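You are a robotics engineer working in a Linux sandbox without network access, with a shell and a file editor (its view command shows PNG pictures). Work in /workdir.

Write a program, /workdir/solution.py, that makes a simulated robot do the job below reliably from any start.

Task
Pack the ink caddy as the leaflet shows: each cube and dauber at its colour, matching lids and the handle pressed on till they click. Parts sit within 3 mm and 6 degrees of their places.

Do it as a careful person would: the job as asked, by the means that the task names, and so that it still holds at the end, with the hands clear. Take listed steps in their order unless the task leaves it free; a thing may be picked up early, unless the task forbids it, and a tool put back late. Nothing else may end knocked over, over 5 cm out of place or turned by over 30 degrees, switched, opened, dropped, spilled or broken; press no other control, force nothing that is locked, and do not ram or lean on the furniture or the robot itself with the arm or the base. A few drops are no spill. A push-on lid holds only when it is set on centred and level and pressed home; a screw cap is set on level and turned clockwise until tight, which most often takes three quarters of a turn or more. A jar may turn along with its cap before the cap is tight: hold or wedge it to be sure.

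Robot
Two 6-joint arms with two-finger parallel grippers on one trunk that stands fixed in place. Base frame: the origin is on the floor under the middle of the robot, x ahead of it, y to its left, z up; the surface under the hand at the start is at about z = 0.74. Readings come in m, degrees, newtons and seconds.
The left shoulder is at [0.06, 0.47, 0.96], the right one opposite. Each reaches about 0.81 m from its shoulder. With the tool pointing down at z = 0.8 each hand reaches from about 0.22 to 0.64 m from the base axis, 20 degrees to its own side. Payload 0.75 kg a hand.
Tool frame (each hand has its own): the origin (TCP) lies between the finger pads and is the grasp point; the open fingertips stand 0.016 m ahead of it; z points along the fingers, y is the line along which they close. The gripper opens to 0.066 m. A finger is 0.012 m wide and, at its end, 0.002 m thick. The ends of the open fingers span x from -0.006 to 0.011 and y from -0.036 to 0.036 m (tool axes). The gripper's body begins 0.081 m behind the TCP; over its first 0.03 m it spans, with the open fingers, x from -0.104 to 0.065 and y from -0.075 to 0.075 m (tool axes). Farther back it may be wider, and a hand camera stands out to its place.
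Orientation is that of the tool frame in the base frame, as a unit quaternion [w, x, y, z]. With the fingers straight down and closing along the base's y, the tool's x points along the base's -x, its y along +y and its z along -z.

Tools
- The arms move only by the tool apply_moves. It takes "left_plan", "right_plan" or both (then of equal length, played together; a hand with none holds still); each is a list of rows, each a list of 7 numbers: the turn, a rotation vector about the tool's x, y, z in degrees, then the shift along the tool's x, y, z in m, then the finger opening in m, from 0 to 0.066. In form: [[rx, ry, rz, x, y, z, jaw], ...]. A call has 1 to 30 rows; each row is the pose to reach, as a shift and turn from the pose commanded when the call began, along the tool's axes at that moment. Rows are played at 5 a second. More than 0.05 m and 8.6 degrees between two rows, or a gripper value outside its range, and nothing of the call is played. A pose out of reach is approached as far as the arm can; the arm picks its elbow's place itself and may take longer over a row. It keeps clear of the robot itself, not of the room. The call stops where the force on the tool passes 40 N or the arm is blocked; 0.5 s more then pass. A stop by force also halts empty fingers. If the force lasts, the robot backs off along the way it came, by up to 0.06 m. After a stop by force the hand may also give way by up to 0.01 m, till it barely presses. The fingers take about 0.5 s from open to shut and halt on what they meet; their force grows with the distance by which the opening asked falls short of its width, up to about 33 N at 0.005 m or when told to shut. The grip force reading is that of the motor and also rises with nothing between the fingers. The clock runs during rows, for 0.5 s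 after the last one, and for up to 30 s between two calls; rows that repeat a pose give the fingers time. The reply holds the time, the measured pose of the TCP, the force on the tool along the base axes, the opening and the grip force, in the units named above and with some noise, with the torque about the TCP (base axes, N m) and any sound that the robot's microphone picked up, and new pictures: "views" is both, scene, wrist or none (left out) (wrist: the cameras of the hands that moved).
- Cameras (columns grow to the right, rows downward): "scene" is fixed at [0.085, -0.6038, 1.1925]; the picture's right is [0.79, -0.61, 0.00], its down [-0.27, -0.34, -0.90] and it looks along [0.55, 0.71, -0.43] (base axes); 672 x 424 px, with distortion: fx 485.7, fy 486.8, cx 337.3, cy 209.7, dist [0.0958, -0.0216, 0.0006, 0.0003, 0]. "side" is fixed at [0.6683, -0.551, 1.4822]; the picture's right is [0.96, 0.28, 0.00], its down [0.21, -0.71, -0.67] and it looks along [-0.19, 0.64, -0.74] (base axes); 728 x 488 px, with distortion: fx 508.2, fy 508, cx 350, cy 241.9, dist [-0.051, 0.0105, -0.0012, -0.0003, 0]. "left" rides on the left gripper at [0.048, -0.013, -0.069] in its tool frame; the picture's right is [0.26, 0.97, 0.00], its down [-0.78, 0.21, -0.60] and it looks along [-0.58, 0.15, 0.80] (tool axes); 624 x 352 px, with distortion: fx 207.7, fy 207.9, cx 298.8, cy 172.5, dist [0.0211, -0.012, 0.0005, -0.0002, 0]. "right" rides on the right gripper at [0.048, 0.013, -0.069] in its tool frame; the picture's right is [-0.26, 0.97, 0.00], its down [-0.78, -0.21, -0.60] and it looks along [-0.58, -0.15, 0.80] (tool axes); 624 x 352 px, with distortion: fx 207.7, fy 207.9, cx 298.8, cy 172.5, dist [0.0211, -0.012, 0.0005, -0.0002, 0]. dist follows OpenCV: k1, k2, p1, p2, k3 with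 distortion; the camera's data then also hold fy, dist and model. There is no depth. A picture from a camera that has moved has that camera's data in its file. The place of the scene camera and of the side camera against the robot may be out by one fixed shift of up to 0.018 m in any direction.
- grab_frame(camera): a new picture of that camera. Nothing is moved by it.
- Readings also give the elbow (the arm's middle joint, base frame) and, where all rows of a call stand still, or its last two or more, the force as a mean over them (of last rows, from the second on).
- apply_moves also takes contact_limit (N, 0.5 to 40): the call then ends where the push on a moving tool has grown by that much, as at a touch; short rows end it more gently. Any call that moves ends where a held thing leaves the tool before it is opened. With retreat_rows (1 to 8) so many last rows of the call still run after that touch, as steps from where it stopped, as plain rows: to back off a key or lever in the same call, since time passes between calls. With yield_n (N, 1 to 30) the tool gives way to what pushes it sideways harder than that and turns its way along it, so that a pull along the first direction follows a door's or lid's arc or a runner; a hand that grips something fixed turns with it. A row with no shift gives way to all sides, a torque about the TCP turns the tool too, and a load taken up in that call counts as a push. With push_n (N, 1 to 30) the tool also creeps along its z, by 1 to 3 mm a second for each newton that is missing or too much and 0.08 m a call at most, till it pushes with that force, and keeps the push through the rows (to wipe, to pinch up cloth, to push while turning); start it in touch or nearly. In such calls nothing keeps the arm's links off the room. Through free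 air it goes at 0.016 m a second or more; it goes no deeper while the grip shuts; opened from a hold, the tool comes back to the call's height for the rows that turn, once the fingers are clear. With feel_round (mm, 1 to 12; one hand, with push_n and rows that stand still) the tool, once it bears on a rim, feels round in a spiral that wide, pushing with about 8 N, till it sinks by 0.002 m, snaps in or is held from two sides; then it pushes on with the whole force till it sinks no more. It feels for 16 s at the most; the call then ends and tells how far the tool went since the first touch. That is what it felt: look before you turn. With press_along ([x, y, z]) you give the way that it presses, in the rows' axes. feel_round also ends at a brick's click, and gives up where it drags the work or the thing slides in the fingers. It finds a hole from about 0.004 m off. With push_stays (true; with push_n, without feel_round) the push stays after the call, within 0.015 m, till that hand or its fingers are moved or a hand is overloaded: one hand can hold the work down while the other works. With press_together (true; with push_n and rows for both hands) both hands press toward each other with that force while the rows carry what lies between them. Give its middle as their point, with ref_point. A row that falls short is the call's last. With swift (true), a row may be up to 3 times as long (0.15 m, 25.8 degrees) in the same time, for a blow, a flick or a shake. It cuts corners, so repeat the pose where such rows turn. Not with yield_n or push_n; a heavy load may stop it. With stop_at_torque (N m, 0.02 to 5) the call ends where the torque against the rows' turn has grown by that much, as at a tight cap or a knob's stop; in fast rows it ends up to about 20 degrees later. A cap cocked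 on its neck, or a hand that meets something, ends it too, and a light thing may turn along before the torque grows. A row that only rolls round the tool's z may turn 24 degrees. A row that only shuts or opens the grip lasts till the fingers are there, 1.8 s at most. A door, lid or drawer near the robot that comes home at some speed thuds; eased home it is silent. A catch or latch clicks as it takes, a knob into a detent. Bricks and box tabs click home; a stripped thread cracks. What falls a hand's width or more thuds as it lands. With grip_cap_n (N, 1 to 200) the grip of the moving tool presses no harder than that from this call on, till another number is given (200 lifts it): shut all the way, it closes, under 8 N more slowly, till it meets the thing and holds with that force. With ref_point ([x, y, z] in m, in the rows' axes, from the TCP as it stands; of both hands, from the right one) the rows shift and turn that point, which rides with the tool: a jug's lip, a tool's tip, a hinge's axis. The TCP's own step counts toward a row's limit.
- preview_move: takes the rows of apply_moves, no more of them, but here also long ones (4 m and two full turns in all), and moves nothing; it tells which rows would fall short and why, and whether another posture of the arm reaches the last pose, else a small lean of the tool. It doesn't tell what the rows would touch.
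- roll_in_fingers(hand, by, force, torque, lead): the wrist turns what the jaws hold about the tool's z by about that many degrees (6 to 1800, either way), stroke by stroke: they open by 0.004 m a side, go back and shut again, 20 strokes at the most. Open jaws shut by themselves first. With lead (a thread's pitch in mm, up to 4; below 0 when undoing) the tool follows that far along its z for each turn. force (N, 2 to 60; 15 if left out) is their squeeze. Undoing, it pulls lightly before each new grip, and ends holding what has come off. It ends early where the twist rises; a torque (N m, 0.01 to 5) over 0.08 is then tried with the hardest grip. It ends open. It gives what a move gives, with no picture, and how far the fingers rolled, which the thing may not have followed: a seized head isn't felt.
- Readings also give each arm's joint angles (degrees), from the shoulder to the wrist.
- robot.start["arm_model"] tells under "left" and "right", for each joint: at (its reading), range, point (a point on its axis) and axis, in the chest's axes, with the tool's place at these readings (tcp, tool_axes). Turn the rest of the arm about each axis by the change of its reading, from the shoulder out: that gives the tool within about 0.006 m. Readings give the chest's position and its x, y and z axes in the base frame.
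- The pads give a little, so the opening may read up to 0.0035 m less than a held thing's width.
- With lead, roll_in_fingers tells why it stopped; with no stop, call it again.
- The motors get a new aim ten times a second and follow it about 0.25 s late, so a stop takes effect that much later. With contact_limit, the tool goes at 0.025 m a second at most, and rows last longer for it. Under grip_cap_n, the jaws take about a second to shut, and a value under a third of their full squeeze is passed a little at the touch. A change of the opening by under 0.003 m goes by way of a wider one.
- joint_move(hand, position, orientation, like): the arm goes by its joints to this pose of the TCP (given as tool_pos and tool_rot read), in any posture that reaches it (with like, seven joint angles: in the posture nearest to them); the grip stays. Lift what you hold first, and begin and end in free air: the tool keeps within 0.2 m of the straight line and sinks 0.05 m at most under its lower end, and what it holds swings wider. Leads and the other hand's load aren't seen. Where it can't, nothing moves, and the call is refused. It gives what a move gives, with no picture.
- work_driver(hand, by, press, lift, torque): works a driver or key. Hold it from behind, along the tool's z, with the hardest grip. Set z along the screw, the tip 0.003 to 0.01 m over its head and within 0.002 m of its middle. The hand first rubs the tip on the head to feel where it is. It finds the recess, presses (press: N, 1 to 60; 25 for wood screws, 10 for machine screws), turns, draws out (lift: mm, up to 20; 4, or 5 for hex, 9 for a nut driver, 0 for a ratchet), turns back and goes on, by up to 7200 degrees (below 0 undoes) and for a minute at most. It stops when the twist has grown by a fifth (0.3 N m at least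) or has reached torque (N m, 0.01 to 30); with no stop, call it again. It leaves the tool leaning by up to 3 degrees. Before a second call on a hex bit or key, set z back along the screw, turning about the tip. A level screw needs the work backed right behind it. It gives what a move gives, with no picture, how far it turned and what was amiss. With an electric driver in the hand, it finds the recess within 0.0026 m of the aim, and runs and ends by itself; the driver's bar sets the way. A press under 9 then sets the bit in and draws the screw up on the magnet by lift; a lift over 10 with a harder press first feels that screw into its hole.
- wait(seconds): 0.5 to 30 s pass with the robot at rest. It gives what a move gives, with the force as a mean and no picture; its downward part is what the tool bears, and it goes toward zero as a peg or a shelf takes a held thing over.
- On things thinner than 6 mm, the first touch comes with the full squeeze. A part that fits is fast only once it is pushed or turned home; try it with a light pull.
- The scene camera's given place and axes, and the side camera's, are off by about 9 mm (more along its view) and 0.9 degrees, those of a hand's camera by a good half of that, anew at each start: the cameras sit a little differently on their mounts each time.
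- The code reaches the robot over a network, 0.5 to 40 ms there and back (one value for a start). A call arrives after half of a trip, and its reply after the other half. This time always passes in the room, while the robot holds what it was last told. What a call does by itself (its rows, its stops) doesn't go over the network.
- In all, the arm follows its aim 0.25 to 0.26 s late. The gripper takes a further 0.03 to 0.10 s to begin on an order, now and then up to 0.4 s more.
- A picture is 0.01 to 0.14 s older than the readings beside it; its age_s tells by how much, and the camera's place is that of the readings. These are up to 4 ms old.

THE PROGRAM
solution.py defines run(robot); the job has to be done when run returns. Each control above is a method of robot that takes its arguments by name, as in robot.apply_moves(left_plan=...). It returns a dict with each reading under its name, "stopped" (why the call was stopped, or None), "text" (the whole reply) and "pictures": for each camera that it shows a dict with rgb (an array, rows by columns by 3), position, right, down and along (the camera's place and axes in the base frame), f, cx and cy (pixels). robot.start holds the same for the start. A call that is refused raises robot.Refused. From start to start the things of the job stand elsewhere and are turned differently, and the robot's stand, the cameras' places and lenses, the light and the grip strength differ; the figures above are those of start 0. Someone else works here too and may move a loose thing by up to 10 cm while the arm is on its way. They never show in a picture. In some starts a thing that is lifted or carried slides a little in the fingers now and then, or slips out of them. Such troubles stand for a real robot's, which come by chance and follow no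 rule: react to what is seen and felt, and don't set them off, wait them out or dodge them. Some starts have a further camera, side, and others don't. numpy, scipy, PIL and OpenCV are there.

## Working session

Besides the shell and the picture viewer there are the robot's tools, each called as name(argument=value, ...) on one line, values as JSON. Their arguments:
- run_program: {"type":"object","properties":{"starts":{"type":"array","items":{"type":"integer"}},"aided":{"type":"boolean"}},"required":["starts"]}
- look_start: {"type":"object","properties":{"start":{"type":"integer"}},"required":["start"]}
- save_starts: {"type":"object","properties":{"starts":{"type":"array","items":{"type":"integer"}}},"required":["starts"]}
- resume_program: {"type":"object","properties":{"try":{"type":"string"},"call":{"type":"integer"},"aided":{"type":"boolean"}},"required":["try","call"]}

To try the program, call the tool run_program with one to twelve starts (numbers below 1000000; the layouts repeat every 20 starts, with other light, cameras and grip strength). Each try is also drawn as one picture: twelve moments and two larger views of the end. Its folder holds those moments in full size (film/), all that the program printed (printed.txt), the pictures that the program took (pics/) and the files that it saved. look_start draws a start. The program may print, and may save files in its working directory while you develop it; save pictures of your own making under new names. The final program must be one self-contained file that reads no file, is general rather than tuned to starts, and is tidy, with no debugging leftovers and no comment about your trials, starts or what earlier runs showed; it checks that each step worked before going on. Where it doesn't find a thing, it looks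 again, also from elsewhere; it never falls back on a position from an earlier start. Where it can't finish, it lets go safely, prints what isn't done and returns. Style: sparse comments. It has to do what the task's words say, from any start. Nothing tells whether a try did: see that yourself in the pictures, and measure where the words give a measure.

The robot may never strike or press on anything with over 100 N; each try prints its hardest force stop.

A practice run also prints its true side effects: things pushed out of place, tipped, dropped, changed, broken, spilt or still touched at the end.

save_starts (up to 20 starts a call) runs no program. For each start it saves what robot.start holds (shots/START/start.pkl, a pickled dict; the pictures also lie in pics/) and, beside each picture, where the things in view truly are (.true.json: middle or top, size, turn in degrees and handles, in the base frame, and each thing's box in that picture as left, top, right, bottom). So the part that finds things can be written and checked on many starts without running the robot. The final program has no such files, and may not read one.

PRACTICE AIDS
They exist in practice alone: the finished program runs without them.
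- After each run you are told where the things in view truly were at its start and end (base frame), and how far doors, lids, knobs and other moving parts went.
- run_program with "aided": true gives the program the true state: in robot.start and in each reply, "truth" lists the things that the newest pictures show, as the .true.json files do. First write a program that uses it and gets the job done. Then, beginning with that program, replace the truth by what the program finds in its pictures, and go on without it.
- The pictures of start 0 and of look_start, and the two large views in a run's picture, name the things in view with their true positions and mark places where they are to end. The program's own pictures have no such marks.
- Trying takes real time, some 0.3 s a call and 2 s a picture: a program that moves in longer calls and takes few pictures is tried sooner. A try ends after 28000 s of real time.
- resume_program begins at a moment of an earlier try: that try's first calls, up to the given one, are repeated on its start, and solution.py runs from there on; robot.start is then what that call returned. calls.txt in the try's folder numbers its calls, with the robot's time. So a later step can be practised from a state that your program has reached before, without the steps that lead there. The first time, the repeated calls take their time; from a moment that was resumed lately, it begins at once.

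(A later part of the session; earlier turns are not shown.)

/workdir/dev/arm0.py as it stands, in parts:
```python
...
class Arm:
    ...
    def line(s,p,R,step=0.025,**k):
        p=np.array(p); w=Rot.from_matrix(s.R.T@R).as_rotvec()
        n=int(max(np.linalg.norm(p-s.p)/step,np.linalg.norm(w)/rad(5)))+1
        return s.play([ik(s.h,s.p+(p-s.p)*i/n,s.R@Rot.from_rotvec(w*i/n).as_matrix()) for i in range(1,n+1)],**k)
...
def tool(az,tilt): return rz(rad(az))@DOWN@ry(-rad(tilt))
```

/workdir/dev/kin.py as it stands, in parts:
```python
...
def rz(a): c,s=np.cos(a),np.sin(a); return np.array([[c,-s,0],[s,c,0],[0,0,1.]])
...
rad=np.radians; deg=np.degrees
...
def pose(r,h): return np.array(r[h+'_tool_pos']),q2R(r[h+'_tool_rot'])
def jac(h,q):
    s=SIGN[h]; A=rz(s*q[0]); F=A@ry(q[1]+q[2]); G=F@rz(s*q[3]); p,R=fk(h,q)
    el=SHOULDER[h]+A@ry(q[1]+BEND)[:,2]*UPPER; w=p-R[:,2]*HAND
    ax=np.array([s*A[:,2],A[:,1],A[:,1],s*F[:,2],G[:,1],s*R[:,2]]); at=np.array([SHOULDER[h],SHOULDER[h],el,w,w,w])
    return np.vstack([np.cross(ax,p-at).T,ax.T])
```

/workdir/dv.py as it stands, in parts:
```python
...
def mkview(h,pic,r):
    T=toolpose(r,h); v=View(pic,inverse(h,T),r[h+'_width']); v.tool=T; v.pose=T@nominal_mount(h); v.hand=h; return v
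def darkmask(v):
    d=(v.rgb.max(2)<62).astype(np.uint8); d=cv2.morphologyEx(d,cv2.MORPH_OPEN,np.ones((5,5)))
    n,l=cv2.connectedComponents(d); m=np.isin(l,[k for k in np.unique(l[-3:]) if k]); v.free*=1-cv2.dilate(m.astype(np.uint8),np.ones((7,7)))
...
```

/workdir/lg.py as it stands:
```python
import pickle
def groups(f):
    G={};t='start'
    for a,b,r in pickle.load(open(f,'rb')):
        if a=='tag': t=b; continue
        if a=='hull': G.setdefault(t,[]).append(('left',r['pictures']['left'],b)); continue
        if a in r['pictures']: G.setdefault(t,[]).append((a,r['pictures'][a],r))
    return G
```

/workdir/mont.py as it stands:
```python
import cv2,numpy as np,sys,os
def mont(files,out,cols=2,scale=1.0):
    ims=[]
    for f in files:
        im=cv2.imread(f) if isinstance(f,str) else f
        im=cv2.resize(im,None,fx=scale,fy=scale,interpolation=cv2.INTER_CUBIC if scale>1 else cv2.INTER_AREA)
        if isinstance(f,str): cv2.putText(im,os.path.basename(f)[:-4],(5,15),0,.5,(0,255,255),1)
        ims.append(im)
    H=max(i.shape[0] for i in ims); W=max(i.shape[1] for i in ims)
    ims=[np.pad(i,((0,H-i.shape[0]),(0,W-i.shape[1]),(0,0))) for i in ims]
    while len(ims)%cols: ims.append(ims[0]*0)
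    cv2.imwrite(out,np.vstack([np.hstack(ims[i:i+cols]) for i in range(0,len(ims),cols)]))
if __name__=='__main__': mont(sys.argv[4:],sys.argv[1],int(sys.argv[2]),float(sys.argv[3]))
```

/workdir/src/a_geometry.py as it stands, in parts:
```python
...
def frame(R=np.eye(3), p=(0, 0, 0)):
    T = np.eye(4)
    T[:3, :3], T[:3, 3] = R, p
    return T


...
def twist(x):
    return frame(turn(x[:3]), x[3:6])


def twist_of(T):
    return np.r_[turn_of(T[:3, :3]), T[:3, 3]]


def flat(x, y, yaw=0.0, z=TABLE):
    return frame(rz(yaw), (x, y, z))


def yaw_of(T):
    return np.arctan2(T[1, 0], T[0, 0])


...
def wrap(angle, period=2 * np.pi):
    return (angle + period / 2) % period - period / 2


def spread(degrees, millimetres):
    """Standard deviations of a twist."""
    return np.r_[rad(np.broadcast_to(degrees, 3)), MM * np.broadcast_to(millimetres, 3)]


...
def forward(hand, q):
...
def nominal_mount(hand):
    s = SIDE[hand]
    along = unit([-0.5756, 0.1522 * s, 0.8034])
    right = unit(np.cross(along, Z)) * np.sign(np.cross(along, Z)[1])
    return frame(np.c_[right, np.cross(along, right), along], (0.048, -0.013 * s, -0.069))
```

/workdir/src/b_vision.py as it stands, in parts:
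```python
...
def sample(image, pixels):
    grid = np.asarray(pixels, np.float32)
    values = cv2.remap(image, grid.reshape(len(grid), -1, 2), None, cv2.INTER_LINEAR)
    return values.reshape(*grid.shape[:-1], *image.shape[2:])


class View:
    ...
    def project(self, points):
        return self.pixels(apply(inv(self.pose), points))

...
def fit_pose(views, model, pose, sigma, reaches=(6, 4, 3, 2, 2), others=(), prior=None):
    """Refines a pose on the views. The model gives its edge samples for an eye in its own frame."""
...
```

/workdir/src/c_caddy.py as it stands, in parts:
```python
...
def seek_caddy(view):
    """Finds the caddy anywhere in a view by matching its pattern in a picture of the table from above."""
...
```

```bash
cd /workdir && cat src/b_vision.py src/c_caddy.py dv.py t5.py
```

```text
# ---------------------------------------------------------------- pictures and edge fitting

DARK = -np.ones(3) / np.sqrt(3)


def sample(image, pixels):
    grid = np.asarray(pixels, np.float32)
    values = cv2.remap(image, grid.reshape(len(grid), -1, 2), None, cv2.INTER_LINEAR)
    return values.reshape(*grid.shape[:-1], *image.shape[2:])


class View:
    """A wrist picture, with the joint angles and the opening at which it was taken."""

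    def __init__(self, picture, q, opening):
        self.q, self.opening = q, opening
        self.rgb = cv2.GaussianBlur(np.asarray(picture["rgb"], np.float32), (0, 0), 0.6)
        self.focal = np.array([picture["f"], picture.get("fy", picture["f"])])
        self.middle = np.array([picture["cx"], picture["cy"]])
        self.lens = np.array(picture.get("dist", np.zeros(5)), float)
        self.free = np.zeros(self.rgb.shape[:2], np.float32)
        self.free[2:-2, 2:-2] = 1
        self.pose = self.tool = None

    def pixels(self, points):
        """Projects points given in the camera's frame."""
        depth = np.maximum(points[..., 2], MM)
        x, y = points[..., 0] / depth, points[..., 1] / depth
        k1, k2, p1, p2, k3 = self.lens
        r = np.minimum(x * x + y * y, 3.6)
        gain = 1 + r * (k1 + r * (k2 + r * k3))
        x, y = x * gain + 2 * p1 * x * y + p2 * (r + 2 * x * x), y * gain + p1 * (r + 2 * y * y) + 2 * p2 * x * y
        return np.stack([x, y], -1) * self.focal + self.middle

    def project(self, points):
        return self.pixels(apply(inv(self.pose), points))

    def on_plane(self, pixels, height):
        pixels = np.asarray(pixels, float)
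        rays = np.concatenate([(pixels - self.middle) / self.focal, np.ones_like(pixels[..., :1])], -1)
        for _ in range(5):
            rays[..., :2] -= (self.pixels(rays) - pixels) / self.focal
        rays = rays @ self.pose[:3, :3].T
        return self.pose[:3, 3] + rays * ((height - self.pose[2, 3]) / np.minimum(rays[..., 2:], -0.02))

    def shows(self, points):
        return sample(self.free, self.project(np.atleast_2d(points))) > 0.99


def edge_rows(points, along, inward, contrast):
    """Edge samples: place, direction, the way to the inner side, and the colour step going in."""
    return np.concatenate(np.broadcast_arrays(*map(np.atleast_2d, (points, along, inward, contrast))), 1).astype(float)


def line_edge(a, b, inward, contrast, count):
    a, b = np.asarray(a, float), np.asarray(b, float)
    return edge_rows(a + (b - a) * ((np.arange(count) + 0.8) / (count + 0.6))[:, None], unit(b - a), inward, contrast)


def circle_edge(centre, radius, contrast, count=16):
    a = np.arange(count) * 2 * np.pi / count
    out = np.c_[np.cos(a), np.sin(a), 0 * a]
    return edge_rows(centre + radius * out, np.cross(Z, out), -out, contrast)


def square_edges(centre, half_x, half_y, contrast, count):
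    corners = centre + np.array([[1, 1, 0], [-1, 1, 0], [-1, -1, 0], [1, -1, 0]]) * [half_x, half_y, 0]
    return np.vstack([line_edge(a, b, unit(centre - (a + b) / 2), contrast, count)
                      for a, b in zip(corners, np.roll(corners, -1, 0))])


def match_edges(view, T, edges, reach):
    """Seeks each edge across its line. Gives which are in view, their normals, the place found and its strength."""
    points = apply(T, edges[:, :3])
    at = view.pixels(points)
    along = view.pixels(points + 1e-4 * edges[:, 3:6] @ T[:3, :3].T) - at
    inward = view.pixels(points + 1e-4 * edges[:, 6:9] @ T[:3, :3].T) - at
    normal = unit(along[:, ::-1] * [-1, 1])
    normal *= np.where((normal * inward).sum(1) < 0, -1, 1)[:, None]
    steps = np.arange(-reach - 1, reach + 1.1, 0.5)
    track = at[:, None] + normal[:, None] * steps[:, None]
    level = (sample(view.rgb, track) * edges[:, None, 9:]).sum(2)
    free = sample(view.free, track) > 0.99
    slope = level[:, 2:] - level[:, :-2]
    before, here, after = slope[:, :-2], slope[:, 1:-1], slope[:, 2:]
    peaks = (here >= before) & (here >= after) & (here > 2.5) & free[:, :-4] & free[:, 4:]
    merit = peaks * np.sqrt(np.maximum(here, 0)) * np.exp(-0.5 * (steps[2:-2] / (0.7 * reach)) ** 2)
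    pick = np.arange(len(edges)), merit.argmax(1)
    a, b, c = before[pick], here[pick], after[pick]
    offset = steps[2:-2][pick[1]] + 0.25 * (a - c) / np.minimum(a - 2 * b + c, -1e-6)
    seen = free[:, len(steps) // 2] & (points[:, 2] > 0.015)
    return seen, normal, at + normal * offset[:, None], np.where(peaks[pick] & seen, b, 0)


class Fit:
    """A fitted pose, with the share and number of the model's visible edge samples that lie on real edges."""

    def __init__(self, pose, share=0.0, count=0.0, information=None):
        self.pose, self.share, self.count, self.information = pose, share, count, information


def fit_pose(views, model, pose, sigma, reaches=(6, 4, 3, 2, 2), others=(), prior=None):
    """Refines a pose on the views. The model gives its edge samples for an eye in its own frame."""
    prior = inv(pose if prior is None else prior)
    fit = Fit(pose)
    for reach in reaches:
        rows, misses, strengths, visible = [], [], [], 0
        for view in views:
            eye = view.pose[:3, 3]
            edges = model(apply(inv(pose), eye))
            for box in others:
                edges = edges[~box.hides(apply(pose, edges[:, :3]), eye, MM)]
            if not len(edges):
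                continue
            T = inv(view.pose) @ pose
            seen, normal, found, strength = match_edges(view, T, edges, reach)
            visible += seen.sum()
            use = strength > 0
            points, normal = edges[use, :3], normal[use]
            local = apply(T, points)
            at = view.pixels(local)
            by_shift = np.stack([((view.pixels(local + 1e-5 * T[:3, k]) - at) * normal).sum(1) for k in range(3)], 1) / 1e-5
            rows.append(np.c_[np.cross(points, by_shift), by_shift])
            misses.append(((found[use] - at) * normal).sum(1))
            strengths.append(np.minimum(strength[use] / 10, 1))
        if sum(map(len, misses)) < 8:
            return Fit(pose)
        J, miss, strength = np.vstack(rows), np.concatenate(misses), np.concatenate(strengths)
        off, step = twist_of(prior @ pose), np.zeros(6)
        for scale in np.array([0.5, 0.3, 0.2, 0.2]) * reach:
            weight = strength / (1 + ((miss - J @ step) / scale) ** 2) ** 2 / (0.4 * reach) ** 2
            information = J.T @ (J * weight[:, None])
            step = np.linalg.solve(information + np.diag(sigma ** -2.0), J.T @ (weight * miss) - off / sigma ** 2)
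        pose = pose @ twist(step)
        count = (strength * np.exp(-0.5 * ((miss - J @ step) / 0.7) ** 2)).sum()
        fit = Fit(pose, count / max(visible, 1), count, information)
    return fit


# ---------------------------------------------------------------- the caddy

PITCH, DECK, SPINE, POCKET_FLOOR = 56 * MM, 20 * MM, 32 * MM, 14 * MM
SLOTS = [(column, row) for row in (1, -1) for column in (-1, 0, 1)]
CADDY_BOXES = [block(100, 82, 0, 20), block(98, 29, 20, 32)]


def pocket(slot, height=POCKET_FLOOR):
    return np.array([slot[0] * PITCH, slot[1] * 51 * MM, height])


def colour_bar(slot):
    return np.array([slot[0] * PITCH, slot[1] * 74.5 * MM, DECK])


def hole(slot, height=SPINE):
    return np.array([slot[0] * PITCH, slot[1] * 15 * MM, height])


def caddy_marks():
    rows = []
    for slot in SLOTS:
        rows += [square_edges(pocket(slot, DECK), 17.1 * MM, 17.1 * MM, DARK, 5), circle_edge(hole(slot), 11.3 * MM, DARK)]
        for s in (-1, 1):
            middle = colour_bar(slot) + s * 3.5 * MM * Y
            rows += [line_edge(middle - 13 * MM * X, middle + 13 * MM * X, -s * Y, DARK, 4),
                     edge_rows(colour_bar(slot) + s * 14.9 * MM * X, Y, -s * X, DARK)]
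    for s in (-1, 1):
        rows += [square_edges(np.array([s * 87 * MM, 0, SPINE]), 5.25 * MM, 7.25 * MM, DARK, 2),
                 line_edge((-0.09, s * 0.08, DECK), (0.09, s * 0.08, DECK), s * Y, DARK, 14)]
        rows += [line_edge((s * 0.098, t * 0.035, DECK), (s * 0.098, t * 0.075, DECK), s * X, DARK, 4) for t in (-1, 1)]
    return np.vstack(rows)


CADDY_MARKS = caddy_marks()


def caddy_edges(eye):
    behind = CADDY_BOXES[1].hides(CADDY_MARKS[:, :3], eye, 1.5 * MM)
    return CADDY_MARKS[~behind | (CADDY_MARKS[:, 2] > DECK + MM)]


def band_pass(image, valid):
    def blur(sigma):
        return cv2.GaussianBlur(image * valid, (0, 0), sigma) / (cv2.GaussianBlur(valid, (0, 0), sigma) + 1e-3)
    return np.tanh(3 * (blur(0.8) - blur(5))) * valid


def seek_caddy(view):
    """Finds the caddy anywhere in a view by matching its pattern in a picture of the table from above."""
    cell = 3 * MM
    x, y = np.meshgrid(np.arange(0.12, 0.82, cell), np.arange(-0.36, 0.42, cell))
    pixels = view.project(np.stack([x, y, 0 * x + TABLE + 0.024], -1))
    image = band_pass(np.log(sample(view.rgb.min(2), pixels) + 12), (sample(view.free, pixels) > 0.99).astype(np.float32))
    a, b = np.meshgrid(*[np.arange(-46, 47) * cell] * 2)
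    guesses = []
    for yaw in rad(np.arange(0, 180, 5)):
        u, v = abs(a * np.cos(yaw) + b * np.sin(yaw)), abs(b * np.cos(yaw) - a * np.sin(yaw))
        across = np.minimum(u, abs(u - PITCH))
        dark = (across < 0.017) & (abs(v - 0.051) < 0.017) | (np.hypot(across, v - 0.015) < 0.011)
        dark |= (across < 0.015) & (abs(v - 0.0745) < 0.0035)
        pattern = np.where((u > 0.098) | (v > 0.08), -0.6, -1.0 * dark).astype(np.float32)
        score = cv2.filter2D(image, -1, band_pass(pattern, np.ones_like(pattern)), borderType=cv2.BORDER_CONSTANT)
        best = np.unravel_index(score.argmax(), score.shape)
        guesses.append((score[best], flat(x[best], y[best], yaw)))
    guesses.sort(key=lambda guess: -guess[0])
    fits = [fit_pose([view], caddy_edges, pose, spread(4, 15), (8, 6, 5, 4, 3, 2, 2)) for _, pose in guesses[:4]]
    return max(fits, key=lambda fit: fit.count)


import glob,pickle,time,sys,json
exec(''.join(open(f).read() for f in sorted(glob.glob('/workdir/src/*.py'))))
from mont import mont
from lg import groups
np.set_printoptions(precision=2,suppress=True,linewidth=170)
def toolpose(r,h):
    w,x,y,z=r[h+'_tool_rot']; return frame(Rotation.from_quat([x,y,z,w]).as_matrix(),r[h+'_tool_pos'])
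def mkview(h,pic,r):
    T=toolpose(r,h); v=View(pic,inverse(h,T),r[h+'_width']); v.tool=T; v.pose=T@nominal_mount(h); v.hand=h; return v
def darkmask(v):
    d=(v.rgb.max(2)<62).astype(np.uint8); d=cv2.morphologyEx(d,cv2.MORPH_OPEN,np.ones((5,5)))
    n,l=cv2.connectedComponents(d); m=np.isin(l,[k for k in np.unique(l[-3:]) if k]); v.free*=1-cv2.dilate(m.astype(np.uint8),np.ones((7,7)))
def draw(v,items,scale=2,crop=None,gamma=1):
    im=cv2.resize((255*(np.clip(v.rgb,0,255)/255)**gamma).astype(np.uint8)[:,:,::-1],None,fx=scale,fy=scale,interpolation=cv2.INTER_CUBIC)
    for model,T in items:
        e=model(apply(inv(T),v.pose[:3,3]))
        if not len(e): continue
        seen,n,found,st=match_edges(v,inv(v.pose)@T,e,2); at=v.project(apply(T,e[:,:3]))
        for p,s,f,k in zip(at,seen,found,st):
            c=(255,0,255) if not s else (0,255,0) if k>0 and norm(f-p)<.8 else (0,0,255)
            if abs(p).max()<2000: cv2.circle(im,tuple((((p+.5)*scale-.5)*16).astype(int)),16,c,-1,cv2.LINE_AA,4)
    if crop is not None: im=im[max(0,int(crop[0]*scale)):int(crop[1]*scale),max(0,int(crop[2]*scale)):int(crop[3]*scale)]
    return im.copy()
from dv import *
G=groups('runs/006_start7/log.pkl'); out={}
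for h in SIDE:
    print(nominal_mount(h)[:3,:3].T.round(4).tolist())
    out[h]=[]
    for a,pic,r in G['caddy'+h]+(G['hull'][:0]):
        v=mkview(h,pic,r); darkmask(v); t=time.time(); f=seek_caddy(v)
        print(h,f.pose[:3,3]*1000,deg(twist_of(f.pose)[:3]),round(f.share,2),round(f.count),round(time.time()-t,2), None if f.information is None else np.sqrt(np.diag(np.linalg.inv(f.information)))*[57,57,57,1e3,1e3,1e3])
        out[h].append((v.q,inv(v.pose)@f.pose,f.share,f.count))
pickle.dump(out,open('c7.pkl','wb'))
```

```bash
cd /workdir && cat dev/arm0.py dev/kin.py lg.py mont.py && cat solution.py && ls runs
```

```text
import pickle
np.set_printoptions(precision=2,suppress=True,linewidth=170)
PLAY=rad([0.16,1.03,0.45,0.15,0.28,0.25])
def sag(q): return -rad(np.array([0,0.7*np.sin(q[1]+BEND)+1.05*np.sin(q[1]+q[2]),0.3*np.sin(q[1]+q[2]),0,0,0]))
LOG=[]
class Arm:
    def __init__(s,robot,h):
        s.robot,s.h=robot,h; s.jaw=0.066; s.slack=np.zeros(6); s.read(robot.start)
    def read(s,r):
        s.r=r; s.p,s.R=pose(r,s.h); q=ik(s.h,s.p,s.R); s.q=q if q is not None else joints(r,s.h)
    def play(s,path,hold=1,views='none',**k):
        c0=s.q+s.slack+sag(s.q); p0,R0=fk(s.h,c0); sl=s.slack.copy(); prev=s.q; rows=[]
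        for q in path:
            d=q-prev; sl=np.where(abs(d)>rad(0.04),np.sign(d)*PLAY,sl); prev=q
            p,R=fk(s.h,q+sl+sag(q))
            rows.append([float(x) for x in (*Rot.from_matrix(R0.T@R).as_rotvec(degrees=True),*(R0.T@(p-p0)),s.jaw)])
        q0=s.q
        r=s.robot.apply_moves(**{s.h+'_plan':rows+[rows[-1]]*hold},views=views,**k); s.read(r)
        s.slack=sl
        LOG.append((s.h,path[-1],r)); return r
    def line(s,p,R,step=0.025,**k):
        p=np.array(p); w=Rot.from_matrix(s.R.T@R).as_rotvec()
        n=int(max(np.linalg.norm(p-s.p)/step,np.linalg.norm(w)/rad(5)))+1
        return s.play([ik(s.h,s.p+(p-s.p)*i/n,s.R@Rot.from_rotvec(w*i/n).as_matrix()) for i in range(1,n+1)],**k)
    def raw(s,rows,views='none',**k):
        r=s.robot.apply_moves(**{s.h+'_plan':[[float(x) for x in q] for q in rows]},views=views,**k); s.read(r); LOG.append((s.h,None,r)); return r
    def swing(s,p,R,views='none',**k):
        q=ik(s.h,np.array(p),R); assert q is not None and abs(q[5])<rad(174),(p,q)
        n=int(max(abs(q-s.q).max()/rad(6),np.linalg.norm(p-s.p)/.03,Rot.from_matrix(s.R.T@R).magnitude()/rad(5)))+2
        path=list(np.linspace(s.q,q,n+1)[1:])
        while len(path)>20: s.play(path[:18],hold=0); path=path[18:]
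        return s.play(path,views=views)
    def go(s,p,R,**k):
        r=(s.line if 'step' in k else s.swing)(np.array(p),R,**k); print(s.h,r['t'],np.round(p,3),'err mm',(s.p-p)*1000,deg(s.q-ik(s.h,np.array(p),R)),r[s.h+'_contact_force'],r['stopped']); return r
def tool(az,tilt): return rz(rad(az))@DOWN@ry(-rad(tilt))
import numpy as np
from scipy.spatial.transform import Rotation as Rot
SHOULDER={'left':np.array([0.06,0.47,0.96]),'right':np.array([0.06,-0.47,0.96])}
SIGN={'left':-1.0,'right':1.0}
UPPER,BEND,FORE,HAND=np.hypot(0.0596,0.3),np.arctan2(0.0596,0.3),0.3,0.1997
def q2R(q): return Rot.from_quat([q[1],q[2],q[3],q[0]]).as_matrix()
def R2q(R):
    x,y,z,w=Rot.from_matrix(R).as_quat(); return [float(v) for v in (w,x,y,z)]
DOWN=np.diag([-1.,1,-1])
def rz(a): c,s=np.cos(a),np.sin(a); return np.array([[c,-s,0],[s,c,0],[0,0,1.]])
def ry(a): c,s=np.cos(a),np.sin(a); return np.array([[c,0,s],[0,1.,0],[-s,0,c]])
def rx(a): c,s=np.cos(a),np.sin(a); return np.array([[1.,0,0],[0,c,-s],[0,s,c]])
rad=np.radians; deg=np.degrees
def fk(h,q):
    s=SIGN[h]; A=rz(s*q[0]); F=A@ry(q[1]+q[2])
    R=F@rz(s*q[3])@ry(q[4])@rz(s*q[5])
    return SHOULDER[h]+A@ry(q[1]+BEND)[:,2]*UPPER+F[:,2]*FORE+R[:,2]*HAND,R
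def ik(h,p,R,near=None):
    s=SIGN[h]; w=p-R[:,2]*HAND-SHOULDER[h]; d=np.linalg.norm(w)
    c=(d*d-UPPER**2-FORE**2)/(2*UPPER*FORE)
    if abs(c)>1: return None
    e=np.arccos(c); a=np.arctan2(w[1],w[0])
    q1=np.arctan2(np.hypot(w[0],w[1]),w[2])-np.arctan2(FORE*np.sin(e),UPPER+FORE*c)-BEND
    q2=e+BEND; M=(rz(a)@ry(q1+q2)).T@R
    q=np.array([s*a,q1,q2,s*np.arctan2(M[1,2],M[0,2]),np.arccos(np.clip(M[2,2],-1,1)),s*np.arctan2(M[2,1],-M[2,0])])
    return q
def joints(r,h): return rad(np.array(r[h+'_joint angles'])[[0,1,3,4,5,6]])
def pose(r,h): return np.array(r[h+'_tool_pos']),q2R(r[h+'_tool_rot'])
def jac(h,q):
    s=SIGN[h]; A=rz(s*q[0]); F=A@ry(q[1]+q[2]); G=F@rz(s*q[3]); p,R=fk(h,q)
    el=SHOULDER[h]+A@ry(q[1]+BEND)[:,2]*UPPER; w=p-R[:,2]*HAND
    ax=np.array([s*A[:,2],A[:,1],A[:,1],s*F[:,2],G[:,1],s*R[:,2]]); at=np.array([SHOULDER[h],SHOULDER[h],el,w,w,w])
    return np.vstack([np.cross(ax,p-at).T,ax.T])
import pickle
def groups(f):
    G={};t='start'
    for a,b,r in pickle.load(open(f,'rb')):
        if a=='tag': t=b; continue
        if a=='hull': G.setdefault(t,[]).append(('left',r['pictures']['left'],b)); continue
        if a in r['pictures']: G.setdefault(t,[]).append((a,r['pictures'][a],r))
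    return G
import cv2,numpy as np,sys,os
def mont(files,out,cols=2,scale=1.0):
    ims=[]
    for f in files:
        im=cv2.imread(f) if isinstance(f,str) else f
        im=cv2.resize(im,None,fx=scale,fy=scale,interpolation=cv2.INTER_CUBIC if scale>1 else cv2.INTER_AREA)
        if isinstance(f,str): cv2.putText(im,os.path.basename(f)[:-4],(5,15),0,.5,(0,255,255),1)
        ims.append(im)
    H=max(i.shape[0] for i in ims); W=max(i.shape[1] for i in ims)
    ims=[np.pad(i,((0,H-i.shape[0]),(0,W-i.shape[1]),(0,0))) for i in ims]
    while len(ims)%cols: ims.append(ims[0]*0)
    cv2.imwrite(out,np.vstack([np.hstack(ims[i:i+cols]) for i in range(0,len(ims),cols)]))
if __name__=='__main__': mont(sys.argv[4:],sys.argv[1],int(sys.argv[2]),float(sys.argv[3]))
import numpy as np
from scipy.spatial.transform import Rotation as Rot
SHOULDER={'left':np.array([0.06,0.47,0.96]),'right':np.array([0.06,-0.47,0.96])}
SIGN={'left':-1.0,'right':1.0}
UPPER,BEND,FORE,HAND=np.hypot(0.0596,0.3),np.arctan2(0.0596,0.3),0.3,0.1997
def q2R(q): return Rot.from_quat([q[1],q[2],q[3],q[0]]).as_matrix()
def R2q(R):
    x,y,z,w=Rot.from_matrix(R).as_quat(); return [float(v) for v in (w,x,y,z)]
DOWN=np.diag([-1.,1,-1])
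def rz(a): c,s=np.cos(a),np.sin(a); return np.array([[c,-s,0],[s,c,0],[0,0,1.]])
def ry(a): c,s=np.cos(a),np.sin(a); return np.array([[c,0,s],[0,1.,0],[-s,0,c]])
def rx(a): c,s=np.cos(a),np.sin(a); return np.array([[1.,0,0],[0,c,-s],[0,s,c]])
rad=np.radians; deg=np.degrees
def fk(h,q):
    s=SIGN[h]; A=rz(s*q[0]); F=A@ry(q[1]+q[2])
    R=F@rz(s*q[3])@ry(q[4])@rz(s*q[5])
    return SHOULDER[h]+A@ry(q[1]+BEND)[:,2]*UPPER+F[:,2]*FORE+R[:,2]*HAND,R
def ik(h,p,R,near=None):
    s=SIGN[h]; w=p-R[:,2]*HAND-SHOULDER[h]; d=np.linalg.norm(w)
    c=(d*d-UPPER**2-FORE**2)/(2*UPPER*FORE)
    if abs(c)>1: return None
    e=np.arccos(c); a=np.arctan2(w[1],w[0])
    q1=np.arctan2(np.hypot(w[0],w[1]),w[2])-np.arctan2(FORE*np.sin(e),UPPER+FORE*c)-BEND
    q2=e+BEND; M=(rz(a)@ry(q1+q2)).T@R
    q=np.array([s*a,q1,q2,s*np.arctan2(M[1,2],M[0,2]),np.arccos(np.clip(M[2,2],-1,1)),s*np.arctan2(M[2,1],-M[2,0])])
    return q
def joints(r,h): return rad(np.array(r[h+'_joint angles'])[[0,1,3,4,5,6]])
def pose(r,h): return np.array(r[h+'_tool_pos']),q2R(r[h+'_tool_rot'])
def jac(h,q):
    s=SIGN[h]; A=rz(s*q[0]); F=A@ry(q[1]+q[2]); G=F@rz(s*q[3]); p,R=fk(h,q)
    el=SHOULDER[h]+A@ry(q[1]+BEND)[:,2]*UPPER; w=p-R[:,2]*HAND
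    ax=np.array([s*A[:,2],A[:,1],A[:,1],s*F[:,2],G[:,1],s*R[:,2]]); at=np.array([SHOULDER[h],SHOULDER[h],el,w,w,w])
    return np.vstack([np.cross(ax,p-at).T,ax.T])
import pickle
np.set_printoptions(precision=2,suppress=True,linewidth=170)
PLAY=rad([0.16,1.03,0.45,0.15,0.28,0.25])
def sag(q): return -rad(np.array([0,0.7*np.sin(q[1]+BEND)+1.05*np.sin(q[1]+q[2]),0.3*np.sin(q[1]+q[2]),0,0,0]))
LOG=[]
class Arm:
    def __init__(s,robot,h):
        s.robot,s.h=robot,h; s.jaw=0.066; s.slack=np.zeros(6); s.read(robot.start)
    def read(s,r):
        s.r=r; s.p,s.R=pose(r,s.h); q=ik(s.h,s.p,s.R); s.q=q if q is not None else joints(r,s.h)
    def play(s,path,hold=1,views='none',**k):
        c0=s.q+s.slack+sag(s.q); p0,R0=fk(s.h,c0); sl=s.slack.copy(); prev=s.q; rows=[]
        for q in path:
            d=q-prev; sl=np.where(abs(d)>rad(0.04),np.sign(d)*PLAY,sl); prev=q
            p,R=fk(s.h,q+sl+sag(q))
            rows.append([float(x) for x in (*Rot.from_matrix(R0.T@R).as_rotvec(degrees=True),*(R0.T@(p-p0)),s.jaw)])
        q0=s.q
        r=s.robot.apply_moves(**{s.h+'_plan':rows+[rows[-1]]*hold},views=views,**k); s.read(r)
        s.slack=sl
        LOG.append((s.h,path[-1],r)); return r
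    def line(s,p,R,step=0.025,**k):
        p=np.array(p); w=Rot.from_matrix(s.R.T@R).as_rotvec()
        n=int(max(np.linalg.norm(p-s.p)/step,np.linalg.norm(w)/rad(5)))+1
        return s.play([ik(s.h,s.p+(p-s.p)*i/n,s.R@Rot.from_rotvec(w*i/n).as_matrix()) for i in range(1,n+1)],**k)
    def raw(s,rows,views='none',**k):
        r=s.robot.apply_moves(**{s.h+'_plan':[[float(x) for x in q] for q in rows]},views=views,**k); s.read(r); LOG.append((s.h,None,r)); return r
    def swing(s,p,R,views='none',**k):
        q=ik(s.h,np.array(p),R); assert q is not None and abs(q[5])<rad(174),(p,q)
        n=int(max(abs(q-s.q).max()/rad(6),np.linalg.norm(p-s.p)/.03,Rot.from_matrix(s.R.T@R).magnitude()/rad(5)))+2
        path=list(np.linspace(s.q,q,n+1)[1:])
        while len(path)>20: s.play(path[:18],hold=0); path=path[18:]
        return s.play(path,views=views)
    def go(s,p,R,**k):
        r=(s.line if 'step' in k else s.swing)(np.array(p),R,**k); print(s.h,r['t'],np.round(p,3),'err mm',(s.p-p)*1000,deg(s.q-ik(s.h,np.array(p),R)),r[s.h+'_contact_force'],r['stopped']); return r
def tool(az,tilt): return rz(rad(az))@DOWN@ry(-rad(tilt))
def run(robot):
    L,Rr=Arm(robot,'left'),Arm(robot,'right')
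    def tag(t): LOG.append(('tag',t,None))
    Rr.go([0.35,-0.3,0.98],DOWN)
    L.jaw=0
    L.go([0.48,0.062,0.84],tool(0,12))
    L.go([0.48,0.062,0.795],tool(0,12),views='wrist')
    L.go([0.48,0.062,0.755],tool(0,12),step=0.005,contact_limit=12)
    z=L.p[2]-.001; L.raw([[0,0,0,0,0,0,0]],views='wrist')
    L.go([0.295,0.02,z],tool(0,12),step=0.01)
    L.go([0.32,0.02,0.86],tool(0,10),views='wrist',step=.02)
    print(L.r['truth'][0])
    for A,s in((L,1),(Rr,-1)):
        tag('caddy'+A.h); A.jaw=0.066
        for p,az,t in [((.36,.02,.90),0,0),((.38,.05,.82),0,0),((.36,-.02,.82),-40,20),((.36,.02,.85),-90,20),((.36,.06,.83),-170,-10),((.35,.06,.88),-50,0),((.33,.06,.83),80,0),((.33,.06,.95),0,-10)]:
            A.go(np.array(p)*[1,s,1],tool(az*s,t),views='wrist')
        tag('fingers'+A.h)
        A.go([0.36,0.4*s,0.95],tool(0,0)); A.go([0.33,0.48*s,0.80],tool(60*s,-10))
        for j in(.066,.05,.033,.016,.0):
            A.jaw=j; A.raw([[0,0,0,0,0,0,j]]*4,views='wrist')
        A.jaw=.066
        A.go([0.35,0.35*s,0.98],DOWN)
    tag('cube')
    for p,az,t in [((.402,.253,.80),0,0),((.39,.253,.785),30,20),((.37,.25,.77),0,35),((.402,.253,.785),-70,15)]: L.go(p,tool(az,t),views='wrist')
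    L.go([0.45,0.26,0.86],DOWN); tag('dauber')
    for p,az,t in [((.545,.267,.81),0,10),((.53,.267,.80),0,30),((.563,.267,.82),-60,20),((.60,.28,.85),0,10),((.65,.234,.80),-10,28)]: L.go(p,tool(az,t),views='wrist')
    L.go([0.45,0.26,0.9],DOWN);L.go([0.35,0.35,0.98],DOWN); tag('lid')
    Rr.go([.49,-.389,.85],DOWN)
    for p,az,t in [((.49,-.389,.79),0,0),((.48,-.389,.78),30,20),((.46,-.389,.77),0,35),((.49,-.389,.78),-70,15)]: Rr.go(p,tool(az,t),views='wrist')
    Rr.go([.48,-.25,.92],DOWN); tag('handle')
    for p,az,t in [((.52,-.22,.86),0,15),((.52,-.22,.83),0,35),((.53,-.15,.82),0,30),((.53,-.30,.82),0,30),((.53,-.30,.90),40,10),((.58,-.24,.90),90,10)]: Rr.go(p,tool(az,t),views='wrist')
    Rr.go([.45,-.2,.98],DOWN); tag('hull')
    L.go([0.33,0.14,0.93],tool(-90,20))
    for az in(0,45,90,135,179):
        Rr.go([.36,-.13,.95],tool(az,0)); r=robot.grab_frame(camera='left'); LOG.append(('hull',Rr.r,r)); 
    print(r['text'])
    pickle.dump(LOG,open('log.pkl','wb'))
002_start0
003_start0
004_start0
005_start7
006_start7
```

View /workdir/start0/pics/000_side.png

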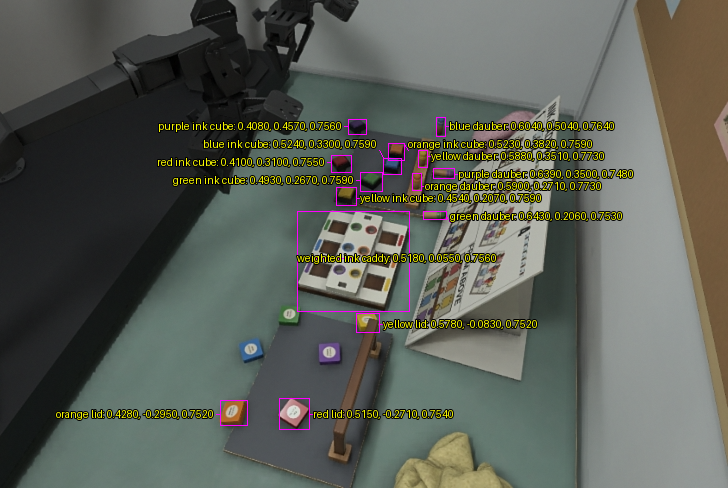

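View /workdir/start0/pics/000_scene.png

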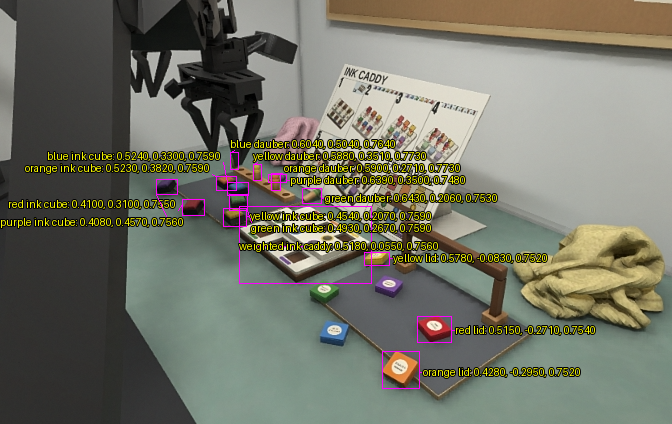

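```bash
cd /workdir && cat > t6.py <<'E'
from dv import *
G=groups('runs/006_start7/log.pkl')
ims=[np.ascontiguousarray(p['rgb'][:,:,::-1]) for h,p,r in G['fingersleft']]+[np.ascontiguousarray(G['fingersright'][2][1]['rgb'][:,:,::-1])]
print([r['left_width'] for h,p,r in G['fingersleft']])
mont(ims,'v/f.png',2,1.3)
E
python3 t6.py
```

```text
[0.0659, 0.0501, 0.0329, 0.016, 0.0]
```

View /workdir/v/f.png

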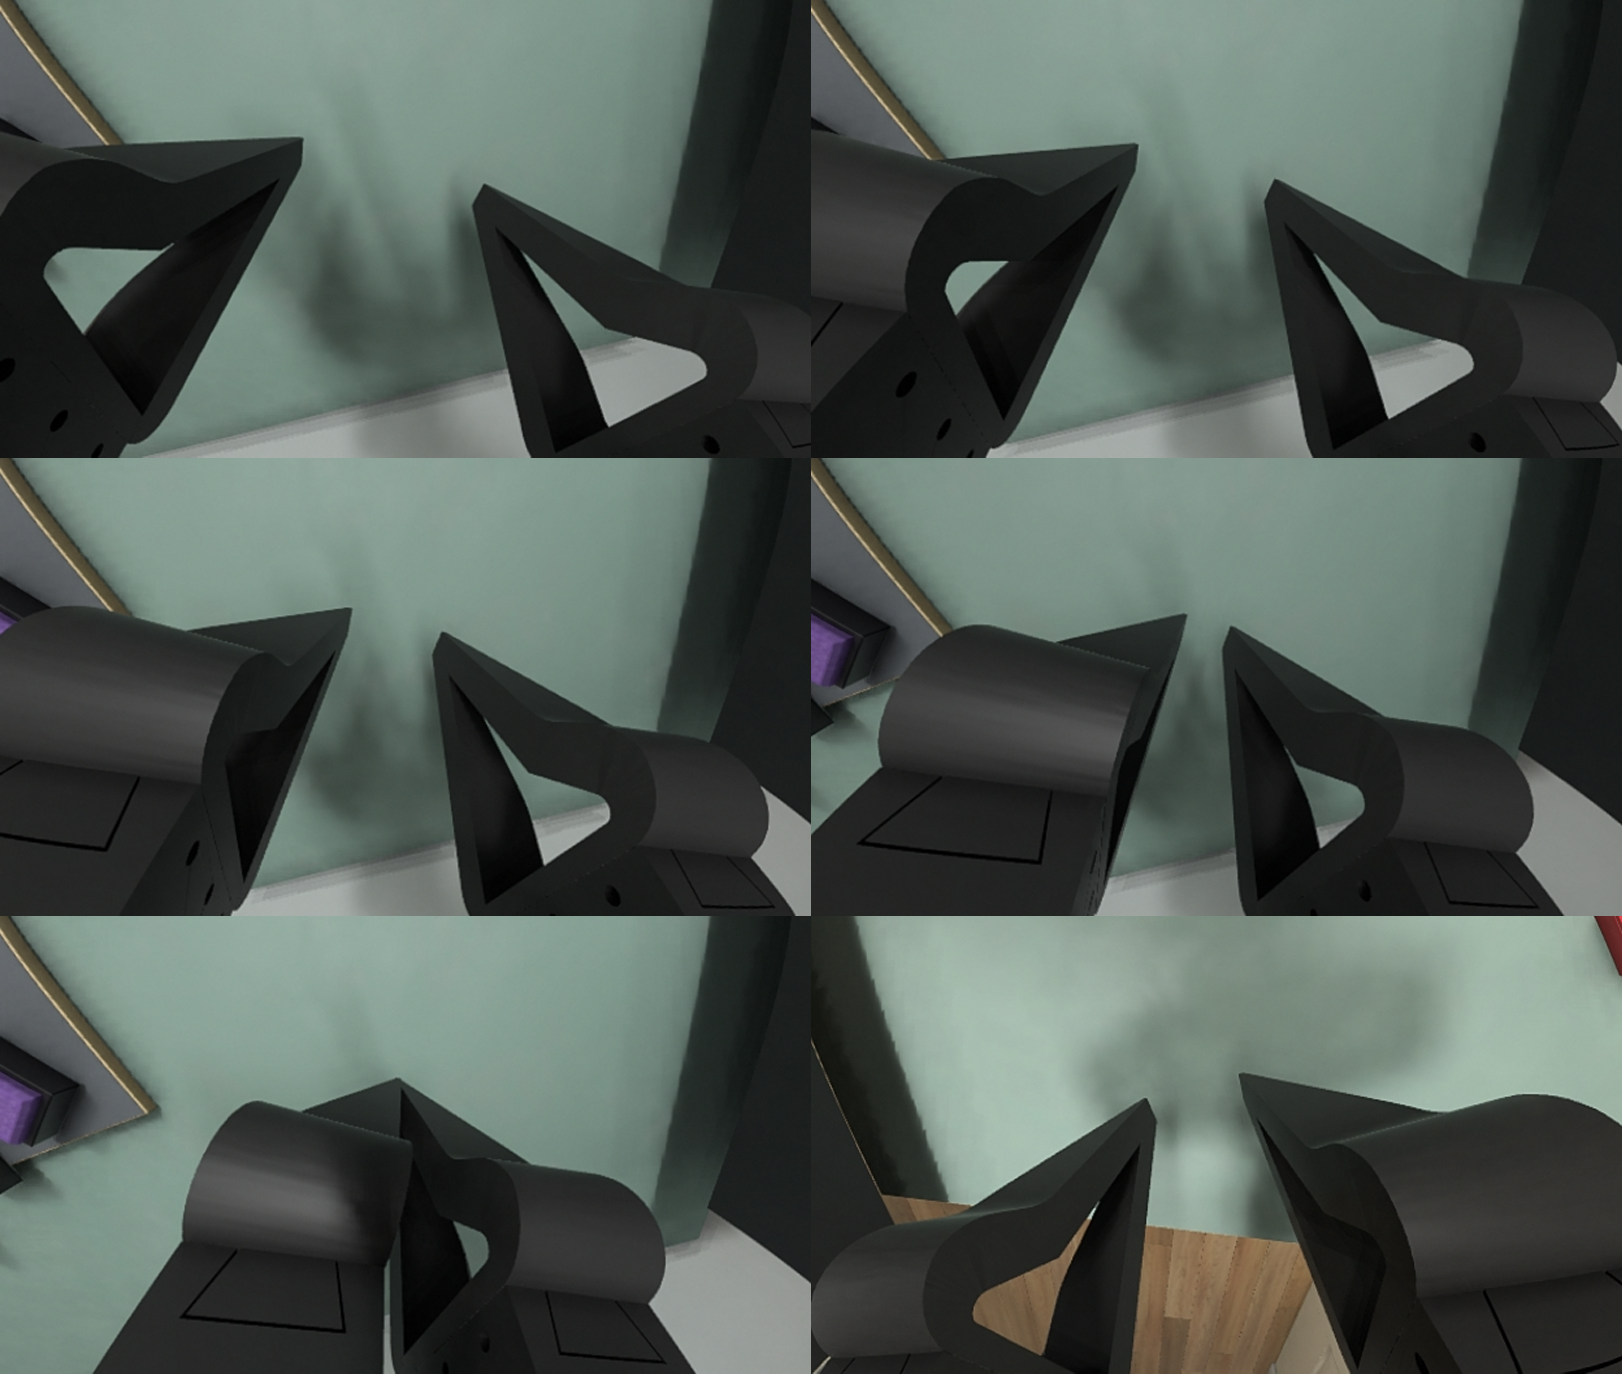

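```bash
cd /workdir && cat > t7.py <<'E'
from dv import *
def calib(obs,verbose=True):
    # obs: list of (hand,q,caddy_in_cam,information)
    def unpack(x): return {h:(x[12*i:12*i+6],nominal_mount(h)@twist(x[12*i+6:12*i+12])) for i,h in enumerate(SIDE)}
    h,q,C,_=obs[0]; c0=forward(h,q)@nominal_mount(h)@C
    W=[np.linalg.cholesky(np.linalg.inv(np.linalg.inv(I)+np.diag(spread(.1,.4)**2))).T for *_,I in obs]
    def res(x):
        P=unpack(x); cad=flat(*x[24:27]); r=[]
        for (h,q,C,I),w in zip(obs,W):
            r.append(w@twist_of(inv(forward(h,q+P[h][0])@P[h][1]@C)@cad))
        return np.r_[np.concatenate(r),x[:24]/np.tile(np.r_[np.full(6,rad(2.5)),spread(.6,4)],2)]
    s=least_squares(res,np.r_[np.zeros(24),c0[0,3],c0[1,3],yaw_of(c0)],loss='soft_l1',f_scale=2)
    P=unpack(s.x); cad=flat(*s.x[24:27])
    if verbose:
        sd=np.sqrt(np.diag(np.linalg.inv(s.jac.T@s.jac)))
        for i,h in enumerate(SIDE): print(h,'dq',deg(P[h][0]),'mount',(P[h][1][:3,3]-nominal_mount(h)[:3,3])*1e3,deg(s.x[12*i+6:12*i+9]),'sd',deg(sd[12*i:12*i+6]),sd[12*i+9:12*i+12]*1e3)
        print('caddy',s.x[24:26],deg(s.x[26]))
        for h,q,C,I in obs: print(h,twist_of(inv(forward(h,q+P[h][0])@P[h][1]@C)@cad)*[57,57,57,1e3,1e3,1e3])
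    return P,cad
def solve(views):
    obs=[]
    for v in views:
        f=seek_caddy(v)
        if f.share>.75 and f.count>80:
            if obs and abs(wrap(yaw_of(f.pose)-y0))>1.5: f=fit_pose([v],caddy_edges,f.pose@frame(rz(np.pi)),spread(4,15),(2,2))
            if not obs: y0=yaw_of(f.pose)
            obs.append((v.hand,v.q,inv(v.pose)@f.pose,f.information))
    print(len(obs),'of',len(views))
    for it in range(2):
        P,cad=calib(obs,False); obs=[]
        for v in views:
            v.tool=forward(v.hand,v.q+P[v.hand][0]); v.pose=v.tool@P[v.hand][1]
            f=fit_pose([v],caddy_edges,cad,spread(3,10),(8,6,4,3,2,2))
            if f.share>.7 and f.count>60: obs.append((v.hand,v.q,inv(v.pose)@f.pose,f.information))
        print(len(obs))
    return calib(obs)
if __name__=='__main__':
    G=groups('runs/006_start7/log.pkl'); views=[mkview(*g) for g in G['caddyleft']+G['caddyright']]
    for v in views: darkmask(v)
    pickle.dump(solve(views),open('cal7.pkl','wb'))
    L=pickle.load(open('runs/004_start0/log.pkl','rb'))
    views=[mkview(h,r['pictures'][h],r) for h,q,r in L[7:] if h in r['pictures']]
    for v in views: darkmask(v)
    pickle.dump(solve(views),open('cal0.pkl','wb'))
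E
time python3 t7.py
```

```text
11 of 16
15
15
left dq [ 1.08  0.45 -0.3  -4.21 -1.22  0.81] mount [-2.61 -0.53 -4.5 ] [0.01 0.14 0.08] sd [0.14 0.28 0.41 0.08 0.17 0.61] [0.55 0.54 0.59]
right dq [-1.26  0.26 -0.47  3.28 -1.03  3.65] mount [-0.44  0.64 -0.61] [-0.61  0.03  0.22] sd [0.13 0.31 0.46 0.07 0.19 0.62] [0.59 0.59 0.74]
caddy [0.46 0.06] 80.55169280227273
left [-0.18 -0.05 -0.03 -0.14 -0.07 -0.12]
left [-0.07 -0.04  0.1  -0.34 -0.42  0.75]
left [ 0.07 -0.18  0.05  0.4  -0.08 -0.48]
left [-0.07 -0.08  0.08 -0.05 -0.18  0.35]
left [ 0.01 -0.24  0.01  0.09  0.04 -0.13]
left [-0.06 -0.19 -0.    0.37 -0.09 -0.46]
left [-0.06 -0.07  0.07  0.18  0.32  0.01]
left [-0.16 -0.24  0.03 -0.36  0.01 -0.12]
right [-0.02 -0.   -0.1   0.07 -0.03 -0.21]
right [-0.08 -0.   -0.    0.22  0.09  0.35]
right [-0.18 -0.04 -0.12 -0.43 -0.84  0.37]
right [ 0.02  0.15 -0.02 -0.21  0.05 -0.18]
right [ 0.03  0.03 -0.02  0.1   0.1  -0.16]
right [-0.16  0.06  0.06  0.23 -0.03 -0.16]
right [-0.14 -0.07 -0.02  0.38 -0.05 -0.57]
18 of 22
22
22
left dq [-1.81 -0.55  0.5   4.04 -0.47  0.37] mount [ 3.7   1.07 -6.03] [-0.48 -0.08 -0.13] sd [0.11 0.24 0.36 0.07 0.16 0.6 ] [0.59 0.52 0.58]
right dq [ 0.36 -0.05  0.29 -0.57 -2.25 -2.82] mount [3.37 3.3  2.  ] [-0.35  0.36  0.03] sd [0.11 0.22 0.32 0.05 0.13 0.61] [0.59 0.42 0.46]
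caddy [0.37 0.03] 99.11014859992606
left [-0.33  0.21 -0.04 -0.12  0.12  0.43]
left [ 0.1  -0.11 -0.05  0.05 -0.27 -0.42]
left [-0.14  0.09  0.01 -0.28 -0.11 -0.14]
left [ 0.11 -0.21  0.22  0.37  0.02  0.14]
left [ 0.06  0.01 -0.    0.27 -0.07  0.05]
left [ 0.1   0.03 -0.05 -0.14  0.26 -0.03]
left [ 0.07 -0.18 -0.04 -0.01 -0.01 -0.1 ]
left [ 0.05  0.1   0.   -0.11 -0.08  0.06]
left [ 0.24  0.38 -0.08 -0.18  0.15  0.01]
left [-0.52  0.    0.07  0.22  0.01  0.63]
right [-0.18  0.05  0.07  0.33  0.4  -0.08]
right [ 0.   -0.01 -0.16  0.05 -0.24  0.23]
right [-0.08 -0.07  0.02 -0.12  0.16 -0.51]
right [-0.03  0.03  0.03 -0.01  0.07  0.14]
right [-0.02 -0.02 -0.04 -0.02 -0.24  0.27]
right [ 0.01  0.05  0.01 -0.    0.1   0.02]
right [-0.18  0.1  -0.05  0.06  0.09  0.17]
right [-0.04  0.11  0.09  0.12 -0.04 -0.14]
right [-0.07  0.05 -0.04 -0.1  -0.17  0.03]
right [-0.13  0.   -0.09 -0.22 -0.37  0.02]
right [-0.27  0.09 -0.01 -0.75 -0.19 -0.44]
right [-0.    0.02  0.1   0.35  0.1   0.06]
real	0m49.416s
user	0m47.858s
sys	0m0.562s
```

```bash
cd /workdir && cat > t8.py <<'E'
from dv import *
G=groups('runs/006_start7/log.pkl'); P,cad=pickle.load(open('cal7.pkl','rb'))
ims=[]
for h in SIDE:
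  for k,s in ((0,1),(0,-1),(2,SIDE[h])):
    v=mkview(*G['fingers'+h][k]); v.pose=P[h][1]
    x,z=np.meshgrid(np.arange(-30,40,.15),np.arange(25,-75,-.15))
    im=sample(v.rgb,v.project(np.stack([x*MM,0*x+s*v.opening/2,z*MM],-1)))
    im=(255*(im/255)**.5).astype(np.uint8)[:,:,::-1].copy()
    for a in range(-30,40,10): cv2.line(im,(int((a+30)/.15),0),(int((a+30)/.15),2000),(0,255,255) if a==0 else (0,120,120),1)
    for a in range(20,-80,-10): cv2.line(im,(0,int((25-a)/.15)),(2000,int((25-a)/.15)),(0,255,255) if a==0 else (0,120,120),1)
    ims.append(im)
mont(ims,'v/f.png',3,1)
E
python3 t8.py
```

```text
(no output)
```

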